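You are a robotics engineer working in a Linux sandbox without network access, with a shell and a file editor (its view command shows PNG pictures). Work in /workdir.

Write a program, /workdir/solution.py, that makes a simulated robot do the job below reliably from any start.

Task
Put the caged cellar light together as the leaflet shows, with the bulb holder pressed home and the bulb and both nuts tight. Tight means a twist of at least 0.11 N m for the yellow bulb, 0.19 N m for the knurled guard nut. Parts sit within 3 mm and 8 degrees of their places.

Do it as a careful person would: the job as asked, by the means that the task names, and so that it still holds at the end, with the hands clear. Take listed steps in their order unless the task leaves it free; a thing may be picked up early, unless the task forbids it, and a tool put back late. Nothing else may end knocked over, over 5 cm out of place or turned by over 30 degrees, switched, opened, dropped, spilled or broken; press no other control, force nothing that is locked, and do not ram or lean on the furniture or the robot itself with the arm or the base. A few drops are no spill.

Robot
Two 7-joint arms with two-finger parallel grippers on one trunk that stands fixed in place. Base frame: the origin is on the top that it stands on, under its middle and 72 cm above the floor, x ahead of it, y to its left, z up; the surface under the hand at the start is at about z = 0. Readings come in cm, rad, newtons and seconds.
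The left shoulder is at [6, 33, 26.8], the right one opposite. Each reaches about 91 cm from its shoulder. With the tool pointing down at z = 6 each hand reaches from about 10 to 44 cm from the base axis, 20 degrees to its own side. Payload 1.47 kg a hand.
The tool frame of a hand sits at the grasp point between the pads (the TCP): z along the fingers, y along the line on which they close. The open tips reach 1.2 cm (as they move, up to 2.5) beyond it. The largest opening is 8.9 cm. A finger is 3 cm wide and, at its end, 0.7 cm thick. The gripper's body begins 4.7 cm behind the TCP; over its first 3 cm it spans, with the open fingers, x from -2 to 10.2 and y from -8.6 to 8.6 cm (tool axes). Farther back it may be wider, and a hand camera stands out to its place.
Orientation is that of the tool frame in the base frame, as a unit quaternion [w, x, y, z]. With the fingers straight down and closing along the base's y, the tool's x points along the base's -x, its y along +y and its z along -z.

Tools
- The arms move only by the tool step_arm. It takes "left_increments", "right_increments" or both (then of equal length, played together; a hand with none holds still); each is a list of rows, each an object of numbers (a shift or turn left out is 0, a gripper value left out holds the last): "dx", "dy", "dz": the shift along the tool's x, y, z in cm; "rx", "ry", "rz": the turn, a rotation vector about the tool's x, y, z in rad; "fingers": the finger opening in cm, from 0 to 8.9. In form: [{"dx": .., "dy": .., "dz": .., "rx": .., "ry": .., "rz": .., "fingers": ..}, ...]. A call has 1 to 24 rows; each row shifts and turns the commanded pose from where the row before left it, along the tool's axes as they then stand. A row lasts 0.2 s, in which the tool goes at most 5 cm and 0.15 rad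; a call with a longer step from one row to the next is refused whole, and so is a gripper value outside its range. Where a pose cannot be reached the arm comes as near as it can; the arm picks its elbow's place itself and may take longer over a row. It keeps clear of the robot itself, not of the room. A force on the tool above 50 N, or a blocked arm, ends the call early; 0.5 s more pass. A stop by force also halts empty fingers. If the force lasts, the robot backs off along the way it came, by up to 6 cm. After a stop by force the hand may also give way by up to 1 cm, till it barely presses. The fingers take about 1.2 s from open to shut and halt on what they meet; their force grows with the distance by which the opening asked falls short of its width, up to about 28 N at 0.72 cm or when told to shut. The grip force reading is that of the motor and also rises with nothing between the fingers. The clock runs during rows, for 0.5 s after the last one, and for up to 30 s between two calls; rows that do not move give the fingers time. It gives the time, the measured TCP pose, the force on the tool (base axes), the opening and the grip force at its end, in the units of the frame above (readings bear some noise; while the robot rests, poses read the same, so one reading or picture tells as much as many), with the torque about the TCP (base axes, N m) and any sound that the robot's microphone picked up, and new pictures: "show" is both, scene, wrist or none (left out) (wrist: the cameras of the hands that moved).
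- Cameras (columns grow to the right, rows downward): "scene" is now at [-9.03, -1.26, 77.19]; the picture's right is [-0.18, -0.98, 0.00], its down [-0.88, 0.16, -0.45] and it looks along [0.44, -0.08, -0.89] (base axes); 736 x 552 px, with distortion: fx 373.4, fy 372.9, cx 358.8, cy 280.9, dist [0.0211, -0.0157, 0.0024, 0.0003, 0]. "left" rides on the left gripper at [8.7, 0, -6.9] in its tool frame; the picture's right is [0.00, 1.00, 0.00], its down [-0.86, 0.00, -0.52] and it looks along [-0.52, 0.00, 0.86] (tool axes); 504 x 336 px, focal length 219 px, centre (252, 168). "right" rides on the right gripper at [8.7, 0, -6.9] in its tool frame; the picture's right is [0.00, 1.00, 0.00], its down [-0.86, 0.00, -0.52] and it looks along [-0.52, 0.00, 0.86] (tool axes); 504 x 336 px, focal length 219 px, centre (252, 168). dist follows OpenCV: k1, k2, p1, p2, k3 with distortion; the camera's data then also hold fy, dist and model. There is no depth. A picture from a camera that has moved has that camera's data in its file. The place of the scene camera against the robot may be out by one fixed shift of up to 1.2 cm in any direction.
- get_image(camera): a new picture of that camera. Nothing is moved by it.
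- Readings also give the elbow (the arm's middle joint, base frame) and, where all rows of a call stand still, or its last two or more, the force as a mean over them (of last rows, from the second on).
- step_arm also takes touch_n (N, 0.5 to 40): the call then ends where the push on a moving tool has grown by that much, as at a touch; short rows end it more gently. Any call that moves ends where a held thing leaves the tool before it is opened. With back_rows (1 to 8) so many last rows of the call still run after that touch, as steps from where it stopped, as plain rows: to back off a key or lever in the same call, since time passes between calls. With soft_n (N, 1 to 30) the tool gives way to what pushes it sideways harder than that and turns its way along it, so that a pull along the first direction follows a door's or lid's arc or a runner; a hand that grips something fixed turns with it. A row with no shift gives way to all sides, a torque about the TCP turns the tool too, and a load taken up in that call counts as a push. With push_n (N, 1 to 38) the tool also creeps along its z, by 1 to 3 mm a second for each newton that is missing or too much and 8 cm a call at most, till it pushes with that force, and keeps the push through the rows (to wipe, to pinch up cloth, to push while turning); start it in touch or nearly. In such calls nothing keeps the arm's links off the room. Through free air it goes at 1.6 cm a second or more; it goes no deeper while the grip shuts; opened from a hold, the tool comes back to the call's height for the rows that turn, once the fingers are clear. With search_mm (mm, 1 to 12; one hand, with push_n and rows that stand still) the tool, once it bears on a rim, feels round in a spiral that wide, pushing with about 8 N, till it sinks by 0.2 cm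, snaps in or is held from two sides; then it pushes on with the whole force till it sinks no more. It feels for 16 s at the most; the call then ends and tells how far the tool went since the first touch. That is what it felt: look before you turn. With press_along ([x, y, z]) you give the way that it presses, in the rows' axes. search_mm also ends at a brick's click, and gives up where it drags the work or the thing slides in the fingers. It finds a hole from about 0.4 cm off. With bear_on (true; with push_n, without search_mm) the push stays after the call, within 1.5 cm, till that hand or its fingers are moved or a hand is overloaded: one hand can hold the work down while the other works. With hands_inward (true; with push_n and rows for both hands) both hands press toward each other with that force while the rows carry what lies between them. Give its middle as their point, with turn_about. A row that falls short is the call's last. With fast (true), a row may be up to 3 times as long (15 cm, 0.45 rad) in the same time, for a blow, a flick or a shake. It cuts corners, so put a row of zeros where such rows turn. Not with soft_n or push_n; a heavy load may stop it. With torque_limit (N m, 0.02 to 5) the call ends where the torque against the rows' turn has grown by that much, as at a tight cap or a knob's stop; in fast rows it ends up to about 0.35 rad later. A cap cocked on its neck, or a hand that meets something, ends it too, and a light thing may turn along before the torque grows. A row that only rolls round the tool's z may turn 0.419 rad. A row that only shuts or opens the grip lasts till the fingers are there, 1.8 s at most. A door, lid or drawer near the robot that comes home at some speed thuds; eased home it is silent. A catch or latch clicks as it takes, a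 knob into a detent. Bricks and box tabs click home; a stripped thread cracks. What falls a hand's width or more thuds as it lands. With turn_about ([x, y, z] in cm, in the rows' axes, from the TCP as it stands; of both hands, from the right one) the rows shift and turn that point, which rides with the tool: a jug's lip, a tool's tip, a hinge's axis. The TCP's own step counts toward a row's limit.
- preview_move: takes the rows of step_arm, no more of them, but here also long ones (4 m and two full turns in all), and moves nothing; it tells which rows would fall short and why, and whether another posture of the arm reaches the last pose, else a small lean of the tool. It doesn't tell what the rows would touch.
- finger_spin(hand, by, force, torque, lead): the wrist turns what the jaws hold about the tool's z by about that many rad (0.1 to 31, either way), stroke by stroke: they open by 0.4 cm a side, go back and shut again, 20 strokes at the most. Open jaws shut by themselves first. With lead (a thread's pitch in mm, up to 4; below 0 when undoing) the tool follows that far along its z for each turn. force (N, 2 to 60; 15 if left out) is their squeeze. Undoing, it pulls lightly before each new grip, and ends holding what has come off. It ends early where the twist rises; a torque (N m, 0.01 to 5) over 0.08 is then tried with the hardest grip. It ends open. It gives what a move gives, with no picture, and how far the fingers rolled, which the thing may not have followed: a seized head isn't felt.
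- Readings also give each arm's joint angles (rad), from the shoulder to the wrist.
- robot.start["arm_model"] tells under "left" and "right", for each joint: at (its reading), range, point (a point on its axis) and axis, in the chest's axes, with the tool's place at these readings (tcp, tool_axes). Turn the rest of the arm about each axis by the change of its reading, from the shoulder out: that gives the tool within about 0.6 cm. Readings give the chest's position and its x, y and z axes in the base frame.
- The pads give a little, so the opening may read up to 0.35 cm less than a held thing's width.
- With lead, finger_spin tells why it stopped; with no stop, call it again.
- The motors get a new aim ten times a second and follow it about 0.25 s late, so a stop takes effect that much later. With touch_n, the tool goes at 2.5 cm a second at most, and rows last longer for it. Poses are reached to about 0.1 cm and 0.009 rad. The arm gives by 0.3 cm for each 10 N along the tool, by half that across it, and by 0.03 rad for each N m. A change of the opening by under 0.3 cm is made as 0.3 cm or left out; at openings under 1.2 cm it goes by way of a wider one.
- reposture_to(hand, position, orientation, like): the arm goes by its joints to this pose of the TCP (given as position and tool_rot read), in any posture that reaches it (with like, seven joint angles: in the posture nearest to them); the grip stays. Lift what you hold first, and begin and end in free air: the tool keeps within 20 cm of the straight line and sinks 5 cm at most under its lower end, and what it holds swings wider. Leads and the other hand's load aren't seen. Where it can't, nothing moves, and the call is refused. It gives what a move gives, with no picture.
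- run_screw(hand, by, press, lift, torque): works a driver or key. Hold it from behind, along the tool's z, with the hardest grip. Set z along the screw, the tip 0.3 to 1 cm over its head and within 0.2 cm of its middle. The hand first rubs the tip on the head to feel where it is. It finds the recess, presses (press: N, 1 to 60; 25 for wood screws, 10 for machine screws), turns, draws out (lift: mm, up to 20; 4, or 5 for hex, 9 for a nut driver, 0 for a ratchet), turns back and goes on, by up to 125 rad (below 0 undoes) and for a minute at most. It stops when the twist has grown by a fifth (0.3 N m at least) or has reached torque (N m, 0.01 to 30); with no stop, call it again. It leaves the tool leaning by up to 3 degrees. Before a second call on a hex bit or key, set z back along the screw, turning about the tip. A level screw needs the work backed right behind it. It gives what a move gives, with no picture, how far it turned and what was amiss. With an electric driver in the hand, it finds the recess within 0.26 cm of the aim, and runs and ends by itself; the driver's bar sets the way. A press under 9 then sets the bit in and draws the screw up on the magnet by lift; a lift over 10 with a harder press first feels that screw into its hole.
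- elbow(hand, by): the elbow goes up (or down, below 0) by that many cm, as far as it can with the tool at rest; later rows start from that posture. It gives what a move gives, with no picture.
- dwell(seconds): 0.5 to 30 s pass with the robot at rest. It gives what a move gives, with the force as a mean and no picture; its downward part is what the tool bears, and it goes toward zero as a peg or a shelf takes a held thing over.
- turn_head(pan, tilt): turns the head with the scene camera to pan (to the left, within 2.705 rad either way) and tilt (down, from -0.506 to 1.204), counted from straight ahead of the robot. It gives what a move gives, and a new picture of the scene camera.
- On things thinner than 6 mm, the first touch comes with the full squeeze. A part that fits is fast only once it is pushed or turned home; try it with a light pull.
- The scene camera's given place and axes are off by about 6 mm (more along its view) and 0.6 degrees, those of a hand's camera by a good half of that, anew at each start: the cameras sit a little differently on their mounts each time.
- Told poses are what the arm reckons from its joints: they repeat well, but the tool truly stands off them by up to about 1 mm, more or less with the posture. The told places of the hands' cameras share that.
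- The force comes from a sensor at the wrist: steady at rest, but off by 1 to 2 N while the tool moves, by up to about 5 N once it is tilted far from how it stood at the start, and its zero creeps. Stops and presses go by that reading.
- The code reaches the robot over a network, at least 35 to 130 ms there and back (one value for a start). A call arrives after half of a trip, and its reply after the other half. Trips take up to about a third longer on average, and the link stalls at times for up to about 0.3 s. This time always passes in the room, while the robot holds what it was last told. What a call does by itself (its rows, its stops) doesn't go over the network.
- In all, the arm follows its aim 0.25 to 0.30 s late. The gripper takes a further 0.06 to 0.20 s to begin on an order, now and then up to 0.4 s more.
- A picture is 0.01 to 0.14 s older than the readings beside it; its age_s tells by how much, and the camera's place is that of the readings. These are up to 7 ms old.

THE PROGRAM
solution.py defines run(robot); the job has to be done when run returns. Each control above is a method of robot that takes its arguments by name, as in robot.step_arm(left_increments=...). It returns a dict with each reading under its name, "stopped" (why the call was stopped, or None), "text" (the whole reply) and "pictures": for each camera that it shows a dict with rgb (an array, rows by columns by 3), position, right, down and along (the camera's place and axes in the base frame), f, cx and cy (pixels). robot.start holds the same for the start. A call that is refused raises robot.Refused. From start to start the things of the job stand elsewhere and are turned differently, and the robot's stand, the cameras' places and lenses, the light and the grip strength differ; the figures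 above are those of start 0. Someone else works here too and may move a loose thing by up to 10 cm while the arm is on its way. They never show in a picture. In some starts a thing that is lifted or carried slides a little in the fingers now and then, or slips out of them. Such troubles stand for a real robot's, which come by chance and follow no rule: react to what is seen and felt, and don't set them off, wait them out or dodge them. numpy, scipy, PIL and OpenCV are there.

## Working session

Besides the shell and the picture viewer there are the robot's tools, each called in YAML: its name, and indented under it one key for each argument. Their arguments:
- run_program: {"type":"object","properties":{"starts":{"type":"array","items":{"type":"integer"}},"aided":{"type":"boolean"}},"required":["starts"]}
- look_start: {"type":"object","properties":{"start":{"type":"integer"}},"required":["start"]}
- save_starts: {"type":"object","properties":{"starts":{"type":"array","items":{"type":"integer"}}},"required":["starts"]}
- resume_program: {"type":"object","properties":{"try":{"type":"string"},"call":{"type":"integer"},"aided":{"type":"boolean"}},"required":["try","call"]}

Start 0 reads:
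t: 0.0
left_position: [38.36, -7.73, 35.38]
left_tool_rot: [0.0, 0.0, 1.0, 0.0]
left_ft_force: [0.0, 0.0, 0.0]
left_wrist_torque: [0.0, 0.0, 0.0]
left_width: 8.87
left_grasp_force: 0.0
left_joint angles: [0.784, 0.155, 0.129, 1.492, -0.019, 1.496, -2.229]
left_elbow: [12.39, 25.69, 54.91]
right_position: [41.3, -49.45, 29.47]
right_tool_rot: [0.0, -0.001, 1.0, 0.0]
right_ft_force: [0.0, 0.0, 0.0]
right_wrist_torque: [0.0, 0.0, 0.0]
right_width: 8.87
right_grasp_force: 0.1
right_joint angles: [-1.162, -0.382, 0.616, 2.152, 0.225, 1.312, 2.501]
right_elbow: [6.0, -25.4, 55.6]
chest position: [0.0, 0.0, 26.79]
chest axes: [[1.0, 0.0, 0.0], [0.0, 1.0, 0.0], [0.0, 0.0, 1.0]]
head pan, tilt: [-0.178, 1.105]
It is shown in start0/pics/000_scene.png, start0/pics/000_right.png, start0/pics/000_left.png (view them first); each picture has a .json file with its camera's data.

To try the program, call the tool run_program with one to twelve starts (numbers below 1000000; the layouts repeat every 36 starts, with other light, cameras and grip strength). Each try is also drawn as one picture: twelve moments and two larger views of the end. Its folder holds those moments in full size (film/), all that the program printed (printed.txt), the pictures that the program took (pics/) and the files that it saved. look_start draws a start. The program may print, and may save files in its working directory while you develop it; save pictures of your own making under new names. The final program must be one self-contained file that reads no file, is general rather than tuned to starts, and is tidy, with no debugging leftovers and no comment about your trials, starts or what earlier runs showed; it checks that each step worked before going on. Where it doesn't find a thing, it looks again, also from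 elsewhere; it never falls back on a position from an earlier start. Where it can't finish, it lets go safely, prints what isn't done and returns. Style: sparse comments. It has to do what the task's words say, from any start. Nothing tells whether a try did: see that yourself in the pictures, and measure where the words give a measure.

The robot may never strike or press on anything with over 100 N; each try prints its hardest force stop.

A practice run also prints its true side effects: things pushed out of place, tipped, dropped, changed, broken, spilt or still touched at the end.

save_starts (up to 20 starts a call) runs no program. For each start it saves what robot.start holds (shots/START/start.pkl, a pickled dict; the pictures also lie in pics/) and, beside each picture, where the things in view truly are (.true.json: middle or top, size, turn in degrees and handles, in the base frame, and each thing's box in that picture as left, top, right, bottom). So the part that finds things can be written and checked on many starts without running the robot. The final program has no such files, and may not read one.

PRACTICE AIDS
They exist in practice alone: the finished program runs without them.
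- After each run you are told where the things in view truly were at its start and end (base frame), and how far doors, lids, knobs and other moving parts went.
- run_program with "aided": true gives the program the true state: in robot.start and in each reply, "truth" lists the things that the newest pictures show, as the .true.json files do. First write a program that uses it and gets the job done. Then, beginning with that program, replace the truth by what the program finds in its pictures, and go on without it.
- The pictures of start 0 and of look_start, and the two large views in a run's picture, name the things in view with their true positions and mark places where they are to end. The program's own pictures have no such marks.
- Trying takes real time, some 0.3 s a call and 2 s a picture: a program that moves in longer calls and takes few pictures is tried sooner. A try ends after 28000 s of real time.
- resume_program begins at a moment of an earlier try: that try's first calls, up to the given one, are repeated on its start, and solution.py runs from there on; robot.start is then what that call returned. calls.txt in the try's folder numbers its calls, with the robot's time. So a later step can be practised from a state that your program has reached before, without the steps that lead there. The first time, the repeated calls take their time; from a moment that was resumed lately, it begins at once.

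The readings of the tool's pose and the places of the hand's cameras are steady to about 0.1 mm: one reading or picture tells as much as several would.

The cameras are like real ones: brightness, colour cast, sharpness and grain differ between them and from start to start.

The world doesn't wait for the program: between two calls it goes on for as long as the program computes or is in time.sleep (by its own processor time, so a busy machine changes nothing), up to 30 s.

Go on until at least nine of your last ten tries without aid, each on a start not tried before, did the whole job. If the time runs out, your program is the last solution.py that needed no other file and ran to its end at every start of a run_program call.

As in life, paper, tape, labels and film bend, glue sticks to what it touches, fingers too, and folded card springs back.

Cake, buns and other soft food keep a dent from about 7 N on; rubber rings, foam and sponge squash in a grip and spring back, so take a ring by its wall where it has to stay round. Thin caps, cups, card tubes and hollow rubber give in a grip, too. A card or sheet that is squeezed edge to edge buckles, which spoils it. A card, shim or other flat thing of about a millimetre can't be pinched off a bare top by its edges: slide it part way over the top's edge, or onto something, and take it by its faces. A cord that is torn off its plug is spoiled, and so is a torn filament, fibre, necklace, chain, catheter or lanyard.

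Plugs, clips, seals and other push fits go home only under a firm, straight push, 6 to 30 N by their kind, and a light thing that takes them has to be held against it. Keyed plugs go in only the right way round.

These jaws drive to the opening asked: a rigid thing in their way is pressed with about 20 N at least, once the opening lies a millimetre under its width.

```bash
cd /workdir; ls -laR . | head -50; cat start0/pics/*.json; nproc; free -g; python3 -c "import cv2, numpy, scipy; print(cv2.__version__, numpy.__version__, scipy.__version__)"
```

```text
.:
total 16
drwxr-xr-x  4 agent agent 4096 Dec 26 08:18 .
drwxr-xr-x 22 root  root  4096 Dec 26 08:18 ..
drwxr-xr-x  2 agent agent 4096 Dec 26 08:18 pics
drwxr-xr-x  3 agent agent 4096 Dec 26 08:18 start0

./pics:
total 8
drwxr-xr-x 2 agent agent 4096 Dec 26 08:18 .
drwxr-xr-x 4 agent agent 4096 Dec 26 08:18 ..

./start0:
total 12
drwxr-xr-x 3 agent agent 4096 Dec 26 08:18 .
drwxr-xr-x 4 agent agent 4096 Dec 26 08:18 ..
drwxr-xr-x 2 agent agent 4096 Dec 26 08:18 pics

./start0/pics:
total 1104
drwxr-xr-x 2 agent agent   4096 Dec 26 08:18 .
drwxr-xr-x 3 agent agent   4096 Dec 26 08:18 ..
-rw-r--r-- 1 agent agent    192 Jan  1  1970 000_left.json
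-rw-r--r-- 1 agent agent 243529 Jan  1  1970 000_left.png
-rw-r--r-- 1 agent agent    193 Jan  1  1970 000_right.json
-rw-r--r-- 1 agent agent 281486 Jan  1  1970 000_right.png
-rw-r--r-- 1 agent agent    274 Jan  1  1970 000_scene.json
-rw-r--r-- 1 agent agent 581576 Jan  1  1970 000_scene.png
{"position": [29.64, -7.75, 42.35], "right": [0.0001, 1.0, 0.0006], "down": [0.8561, -0.0003, 0.5168], "along": [0.5168, 0.0005, -0.8561], "f": 218.9, "cx": 252.0, "cy": 168.0, "age_s": 0.038}{"position": [32.52, -49.5, 36.38], "right": [-0.0012, 1.0, -0.0005], "down": [0.8555, 0.0012, 0.5177], "along": [0.5177, 0.0002, -0.8555], "f": 218.9, "cx": 252.0, "cy": 168.0, "age_s": 0.044}{"position": [-9.03, -1.26, 77.19], "right": [-0.1775, -0.9841, 0.0], "down": [-0.8791, 0.1586, -0.4494], "along": [0.4423, -0.0798, -0.8933], "f": 373.4, "cx": 358.8, "cy": 280.9, "fy": 372.9, "dist": [0.0211, -0.0157, 0.0024, 0.0003, 0], "model": "radial", "age_s": 0.048}2
               total        used        free      shared  buff/cache   available
Mem:               3           0           3           0           0           3
Swap:              0           0           0
4.12.0 2.3.5 1.16.1
```

View /workdir/start0/pics/000_scene.png

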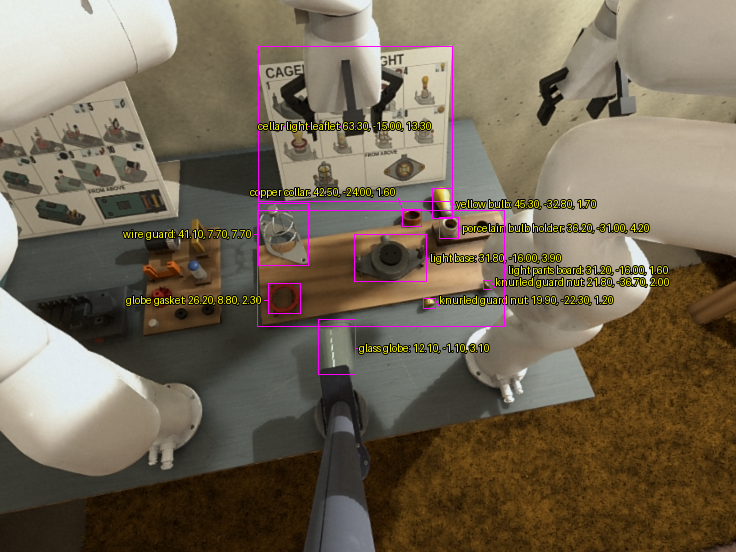

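View /workdir/start0/pics/000_right.png

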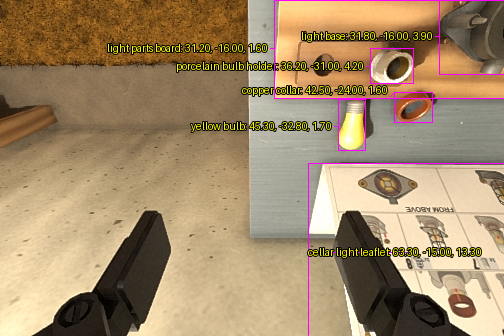

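View /workdir/start0/pics/000_left.png

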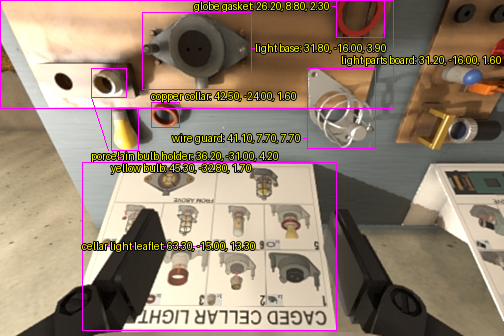

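save_starts:
  starts: [0,1,2,3,4,5,6,7,8,9,10,11,12,13,14,15,16,17,18,19]

```text
shots/0: start.pkl, pics/000_scene.true.json, pics/000_right.true.json, pics/000_left.true.json
shots/1: start.pkl, pics/000_scene.true.json, pics/000_right.true.json, pics/000_left.true.json
shots/2: start.pkl, pics/000_scene.true.json, pics/000_right.true.json, pics/000_left.true.json
shots/3: start.pkl, pics/000_scene.true.json, pics/000_right.true.json, pics/000_left.true.json
shots/4: start.pkl, pics/000_scene.true.json, pics/000_right.true.json, pics/000_left.true.json
shots/5: start.pkl, pics/000_scene.true.json, pics/000_right.true.json, pics/000_left.true.json
shots/6: start.pkl, pics/000_scene.true.json, pics/000_right.true.json, pics/000_left.true.json
shots/7: start.pkl, pics/000_scene.true.json, pics/000_right.true.json, pics/000_left.true.json
shots/8: start.pkl, pics/000_scene.true.json, pics/000_right.true.json, pics/000_left.true.json
shots/9: start.pkl, pics/000_scene.true.json, pics/000_right.true.json, pics/000_left.true.json
shots/10: start.pkl, pics/000_scene.true.json, pics/000_right.true.json, pics/000_left.true.json
shots/11: start.pkl, pics/000_scene.true.json, pics/000_right.true.json, pics/000_left.true.json
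shots/12: start.pkl, pics/000_scene.true.json, pics/000_right.true.json, pics/000_left.true.json
shots/13: start.pkl, pics/000_scene.true.json, pics/000_right.true.json, pics/000_left.true.json
shots/14: start.pkl, pics/000_scene.true.json, pics/000_right.true.json, pics/000_left.true.json
shots/15: start.pkl, pics/000_scene.true.json, pics/000_right.true.json, pics/000_left.true.json
shots/16: start.pkl, pics/000_scene.true.json, pics/000_right.true.json, pics/000_left.true.json
shots/17: start.pkl, pics/000_scene.true.json, pics/000_right.true.json, pics/000_left.true.json
shots/18: start.pkl, pics/000_scene.true.json, pics/000_right.true.json, pics/000_left.true.json
shots/19: start.pkl, pics/000_scene.true.json, pics/000_right.true.json, pics/000_left.true.json
```

look_start:
  start: 1

```text
t: 0.0
left_position: [39.11, -1.88, 36.24]
left_tool_rot: [0.0, 0.0, 1.0, 0.0]
left_ft_force: [0.0, 0.0, 0.0]
left_wrist_torque: [0.0, 0.0, 0.0]
left_width: 8.87
left_grasp_force: 0.0
left_joint angles: [0.667, 0.016, 0.147, 1.637, -0.002, 1.489, -2.328]
left_elbow: [9.99, 28.9, 55.99]
right_position: [39.18, -40.98, 27.61]
right_tool_rot: [0.001, 0.0, 1.0, 0.0]
right_ft_force: [0.0, 0.0, 0.0]
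right_wrist_torque: [0.0, 0.0, 0.0]
right_width: 8.87
right_grasp_force: 0.0
right_joint angles: [-0.995, -0.59, 0.609, 2.334, 0.335, 1.323, 2.587]
right_elbow: [1.59, -20.72, 53.49]
chest position: [0.0, -0.01, 26.81]
chest axes: [[1.0, 0.0, 0.0], [0.0, 1.0, 0.0], [0.0, 0.0, 1.0]]
head pan, tilt: [-0.159, 1.019]
pictures: runs/002_start1/pics/000_scene.png, runs/002_start1/pics/000_right.png, runs/002_start1/pics/000_left.png
```

```bash
cd /workdir; ls -R shots/0; cat shots/0/pics/000_scene.true.json; echo; python3 -c "
import pickle
s=pickle.load(open('shots/0/start.pkl','rb'))
for k,v in s.items():
    if k=='pictures':
        for c,p in v.items(): print(c,{a:(b.shape if a=='rgb' else b) for a,b in p.items()})
    else: print(k,repr(v))
"
```

```text
shots/0:
pics
start.pkl

shots/0/pics:
000_left.json
000_left.png
000_left.true.json
000_right.json
000_right.png
000_right.true.json
000_scene.json
000_scene.png
000_scene.true.json
{"time_s": 0.0, "things": [{"name": "copper collar", "centre": [42.5, -24.0, 1.6], "size": [4.7, 4.7, 1.6], "yaw": 64.0, "tilt": 21, "foot_top_z": [-0.3, 3.4], "box": [402, 209, 421, 226]}, {"name": "globe gasket", "centre": [26.2, 8.8, 2.3], "size": [6.8, 6.8, 0.5], "yaw": -90.0, "tilt": 0, "foot_top_z": [2.0, 2.5], "box": [268, 283, 300, 313]}, {"name": "glass globe", "centre": [12.1, -1.1, 3.1], "size": [7.0, 7.0, 11.2], "yaw": 92.0, "tilt": 93, "foot_top_z": [-2.0, 8.3], "box": [318, 319, 355, 374]}, {"name": "wire guard", "centre": [41.1, 7.7, 7.7], "size": [16.6, 8.2, 13.0], "yaw": -144.0, "tilt": 0, "foot_top_z": [1.2, 14.2], "box": [258, 203, 308, 265]}, {"name": "porcelain bulb holder", "centre": [36.2, -31.0, 4.2], "size": [4.3, 4.3, 4.1], "yaw": -90.0, "tilt": 0, "foot_top_z": [2.1, 6.2], "box": [439, 217, 458, 238]}, {"name":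 "yellow bulb", "centre": [45.3, -32.8, 1.7], "size": [4.2, 4.2, 8.3], "yaw": 125.0, "tilt": 83, "foot_top_z": [-1.2, 4.7], "box": [432, 188, 452, 218]}, {"name": "knurled guard nut", "centre": [21.8, -36.7, 2.0], "size": [2.4, 2.4, 1.5], "yaw": -56.0, "tilt": 0, "foot_top_z": [1.2, 2.7], "box": [483, 280, 491, 289]}, {"name": "knurled guard nut", "centre": [19.9, -22.3, 1.2], "size": [2.4, 2.4, 1.5], "yaw": 94.0, "tilt": 90, "foot_top_z": [-0.3, 2.6], "box": [423, 298, 435, 308]}, {"name": "light base", "centre": [31.8, -16.0, 3.9], "size": [16.8, 10.8, 5.4], "yaw": -90.0, "tilt": 0, "foot_top_z": [1.2, 6.6], "box": [354, 234, 426, 281]}, {"name": "light parts board", "centre": [31.2, -16.0, 1.6], "size": [60.0, 20.0, 3.2], "yaw": -90.0, "tilt": 0, "foot_top_z": [0.0, 3.2], "box": [257, 210, 504, 326]}, {"name": "cellar light leaflet", "centre": [63.3, -15.0, 13.3], "size": [42.0, 19.3, 26.5], "yaw": -91.0, "tilt": 0, "foot_top_z": [0.0, 26.5], "box": [258, 46, 452, 201]}]}
stopped None
text 't: 0.0\nleft_position: [38.36, -7.73, 35.38]\nleft_tool_rot: [0.0, 0.0, 1.0, 0.0]\nleft_ft_force: [0.0, 0.0, 0.0]\nleft_wrist_torque: [0.0, 0.0, 0.0]\nleft_width: 8.87\nleft_grasp_force: 0.0\nleft_joint angles: [0.784, 0.155, 0.129, 1.492, -0.019, 1.496, -2.229]\nleft_elbow: [12.39, 25.69, 54.91]\nright_position: [41.3, -49.45, 29.47]\nright_tool_rot: [0.0, -0.001, 1.0, 0.0]\nright_ft_force: [0.0, 0.0, 0.0]\nright_wrist_torque: [0.0, 0.0, 0.0]\nright_width: 8.87\nright_grasp_force: 0.1\nright_joint angles: [-1.162, -0.382, 0.616, 2.152, 0.225, 1.312, 2.501]\nright_elbow: [6.0, -25.4, 55.6]\nchest position: [0.0, 0.0, 26.79]\nchest axes: [[1.0, 0.0, 0.0], [0.0, 1.0, 0.0], [0.0, 0.0, 1.0]]\nhead pan, tilt: [-0.178, 1.105]'
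t 0.0
left_position [38.36, -7.73, 35.38]
left_tool_rot [0.0, 0.0, 1.0, 0.0]
left_ft_force [0.0, 0.0, 0.0]
left_wrist_torque [0.0, 0.0, 0.0]
left_width 8.87
left_grasp_force 0.0
left_joint angles [0.784, 0.155, 0.129, 1.492, -0.019, 1.496, -2.229]
left_elbow [12.39, 25.69, 54.91]
right_position [41.3, -49.45, 29.47]
right_tool_rot [0.0, -0.001, 1.0, 0.0]
right_ft_force [0.0, 0.0, 0.0]
right_wrist_torque [0.0, 0.0, 0.0]
right_width 8.87
right_grasp_force 0.1
right_joint angles [-1.162, -0.382, 0.616, 2.152, 0.225, 1.312, 2.501]
right_elbow [6.0, -25.4, 55.6]
chest position [0.0, 0.0, 26.79]
chest axes [[1.0, 0.0, 0.0], [0.0, 1.0, 0.0], [0.0, 0.0, 1.0]]
head pan, tilt [-0.178, 1.105]
scene {'position': array([-9.03, -1.26, 77.19]), 'right': array([-0.1775, -0.9841,  0.    ]), 'down': array([-0.8791,  0.1586, -0.4494]), 'along': array([ 0.4423, -0.0798, -0.8933]), 'f': 373.4, 'cx': 358.8, 'cy': 280.9, 'fy': 372.9, 'dist': array([ 0.0211, -0.0157,  0.0024,  0.0003,  0.    ]), 'model': 'radial', 'age_s': 0.048, 'rgb': (552, 736, 3)}
right {'position': array([ 32.52, -49.5 ,  36.38]), 'right': array([-1.2e-03,  1.0e+00, -5.0e-04]), 'down': array([0.8555, 0.0012, 0.5177]), 'along': array([ 5.177e-01,  2.000e-04, -8.555e-01]), 'f': 218.9, 'cx': 252.0, 'cy': 168.0, 'age_s': 0.044, 'rgb': (336, 504, 3)}
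left {'position': array([29.64, -7.75, 42.35]), 'right': array([1.e-04, 1.e+00, 6.e-04]), 'down': array([ 8.561e-01, -3.000e-04,  5.168e-01]), 'along': array([ 5.168e-01,  5.000e-04, -8.561e-01]), 'f': 218.9, 'cx': 252.0, 'cy': 168.0, 'age_s': 0.038, 'rgb': (336, 504, 3)}
arm_model {'left': {'at': [0.78348, 0.15568, 0.12968, 1.49208, -0.0199, 1.49575, -2.22896], 'range': [[-3.05433, 3.05433], [-2.02458, 2.05949], [-3.05433, 3.05433], [-0.05236, 3.15905], [-3.05433, 3.05433], [-1.65806, 3.10669], [-3.05433, 3.05433]], 'point': [[6.0, 33.0, 0.0], [6.0, 33.0, 0.0], [9.22, 29.79, 28.95], [12.38, 25.68, 28.14], [33.74, -1.72, 33.28], [33.74, -1.72, 33.28], [38.38, -7.73, 23.57]], 'axis': [[0.0, 0.0, -1.0], [0.7058, 0.7084, 0.0], [-0.1099, 0.1095, -0.9879], [0.7904, 0.6123, -0.0201], [-0.6095, 0.7892, 0.0757], [0.7915, 0.6112, -0.0002], [0.0006, -0.0005, 1.0]], 'slides': [False, False, False, False, False, False, False], 'tcp': [38.37, -7.72, 8.59], 'tool_axes': [[-1.0, 0.0005, 0.0006], [0.0005, 1.0, 0.0005], [-0.0006, 0.0005, -1.0]]}, 'right': {'at': [-1.16309, -0.38293, 0.61697, 2.15251, 0.22532, 1.31196, 2.50106], 'range': [[-3.05433, 3.05433], [-2.02458, 2.05949], [-3.05433, 3.05433], [-0.05236, 3.15905], [-3.05433, 3.05433], [-1.65806, 3.10669], [-3.05433, 3.05433]], 'point': [[6.0, -33.0, 0.0], [6.0, -33.0, 0.0], [1.66, -22.95, 27.18], [6.02, -25.39, 28.78], [35.17, -44.92, 27.35], [35.17, -44.92, 27.35], [41.28, -49.46, 17.65]], 'axis': [[0.0, 0.0, 1.0], [0.9181, 0.3964, 0.0], [-0.1481, 0.343, 0.9276], [0.536, 0.8161, -0.2161], [0.7758, -0.5772, -0.2551], [0.5969, 0.8023, -0.0002], [0.0006, -0.0007, -1.0]], 'slides': [False, False, False, False, False, False, False], 'tcp': [41.29, -49.47, 2.67], 'tool_axes': [[-1.0, -0.0009, -0.0006], [-0.0009, 1.0, -0.0007], [0.0006,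 -0.0007, -1.0]]}}
```

View /workdir/runs/002_start1/pics/000_scene.png

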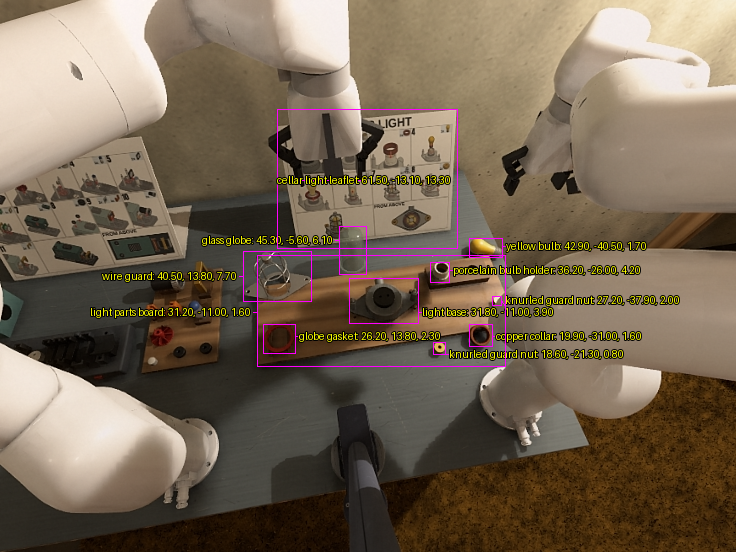

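save_starts:
  starts: [20,21,22,23,24,25,26,27,28,29,30,31,32,33,34,35]

```text
shots/20: start.pkl, pics/000_scene.true.json, pics/000_right.true.json, pics/000_left.true.json
shots/21: start.pkl, pics/000_scene.true.json, pics/000_right.true.json, pics/000_left.true.json
shots/22: start.pkl, pics/000_scene.true.json, pics/000_right.true.json, pics/000_left.true.json
shots/23: start.pkl, pics/000_scene.true.json, pics/000_right.true.json, pics/000_left.true.json
shots/24: start.pkl, pics/000_scene.true.json, pics/000_right.true.json, pics/000_left.true.json
shots/25: start.pkl, pics/000_scene.true.json, pics/000_right.true.json, pics/000_left.true.json
shots/26: start.pkl, pics/000_scene.true.json, pics/000_right.true.json, pics/000_left.true.json
shots/27: start.pkl, pics/000_scene.true.json, pics/000_right.true.json, pics/000_left.true.json
shots/28: start.pkl, pics/000_scene.true.json, pics/000_right.true.json, pics/000_left.true.json
shots/29: start.pkl, pics/000_scene.true.json, pics/000_right.true.json, pics/000_left.true.json
shots/30: start.pkl, pics/000_scene.true.json, pics/000_right.true.json, pics/000_left.true.json
shots/31: start.pkl, pics/000_scene.true.json, pics/000_right.true.json, pics/000_left.true.json
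shots/32: start.pkl, pics/000_scene.true.json, pics/000_right.true.json, pics/000_left.true.json
shots/33: start.pkl, pics/000_scene.true.json, pics/000_right.true.json, pics/000_left.true.json
shots/34: start.pkl, pics/000_scene.true.json, pics/000_right.true.json, pics/000_left.true.json
shots/35: start.pkl, pics/000_scene.true.json, pics/000_right.true.json, pics/000_left.true.json
```

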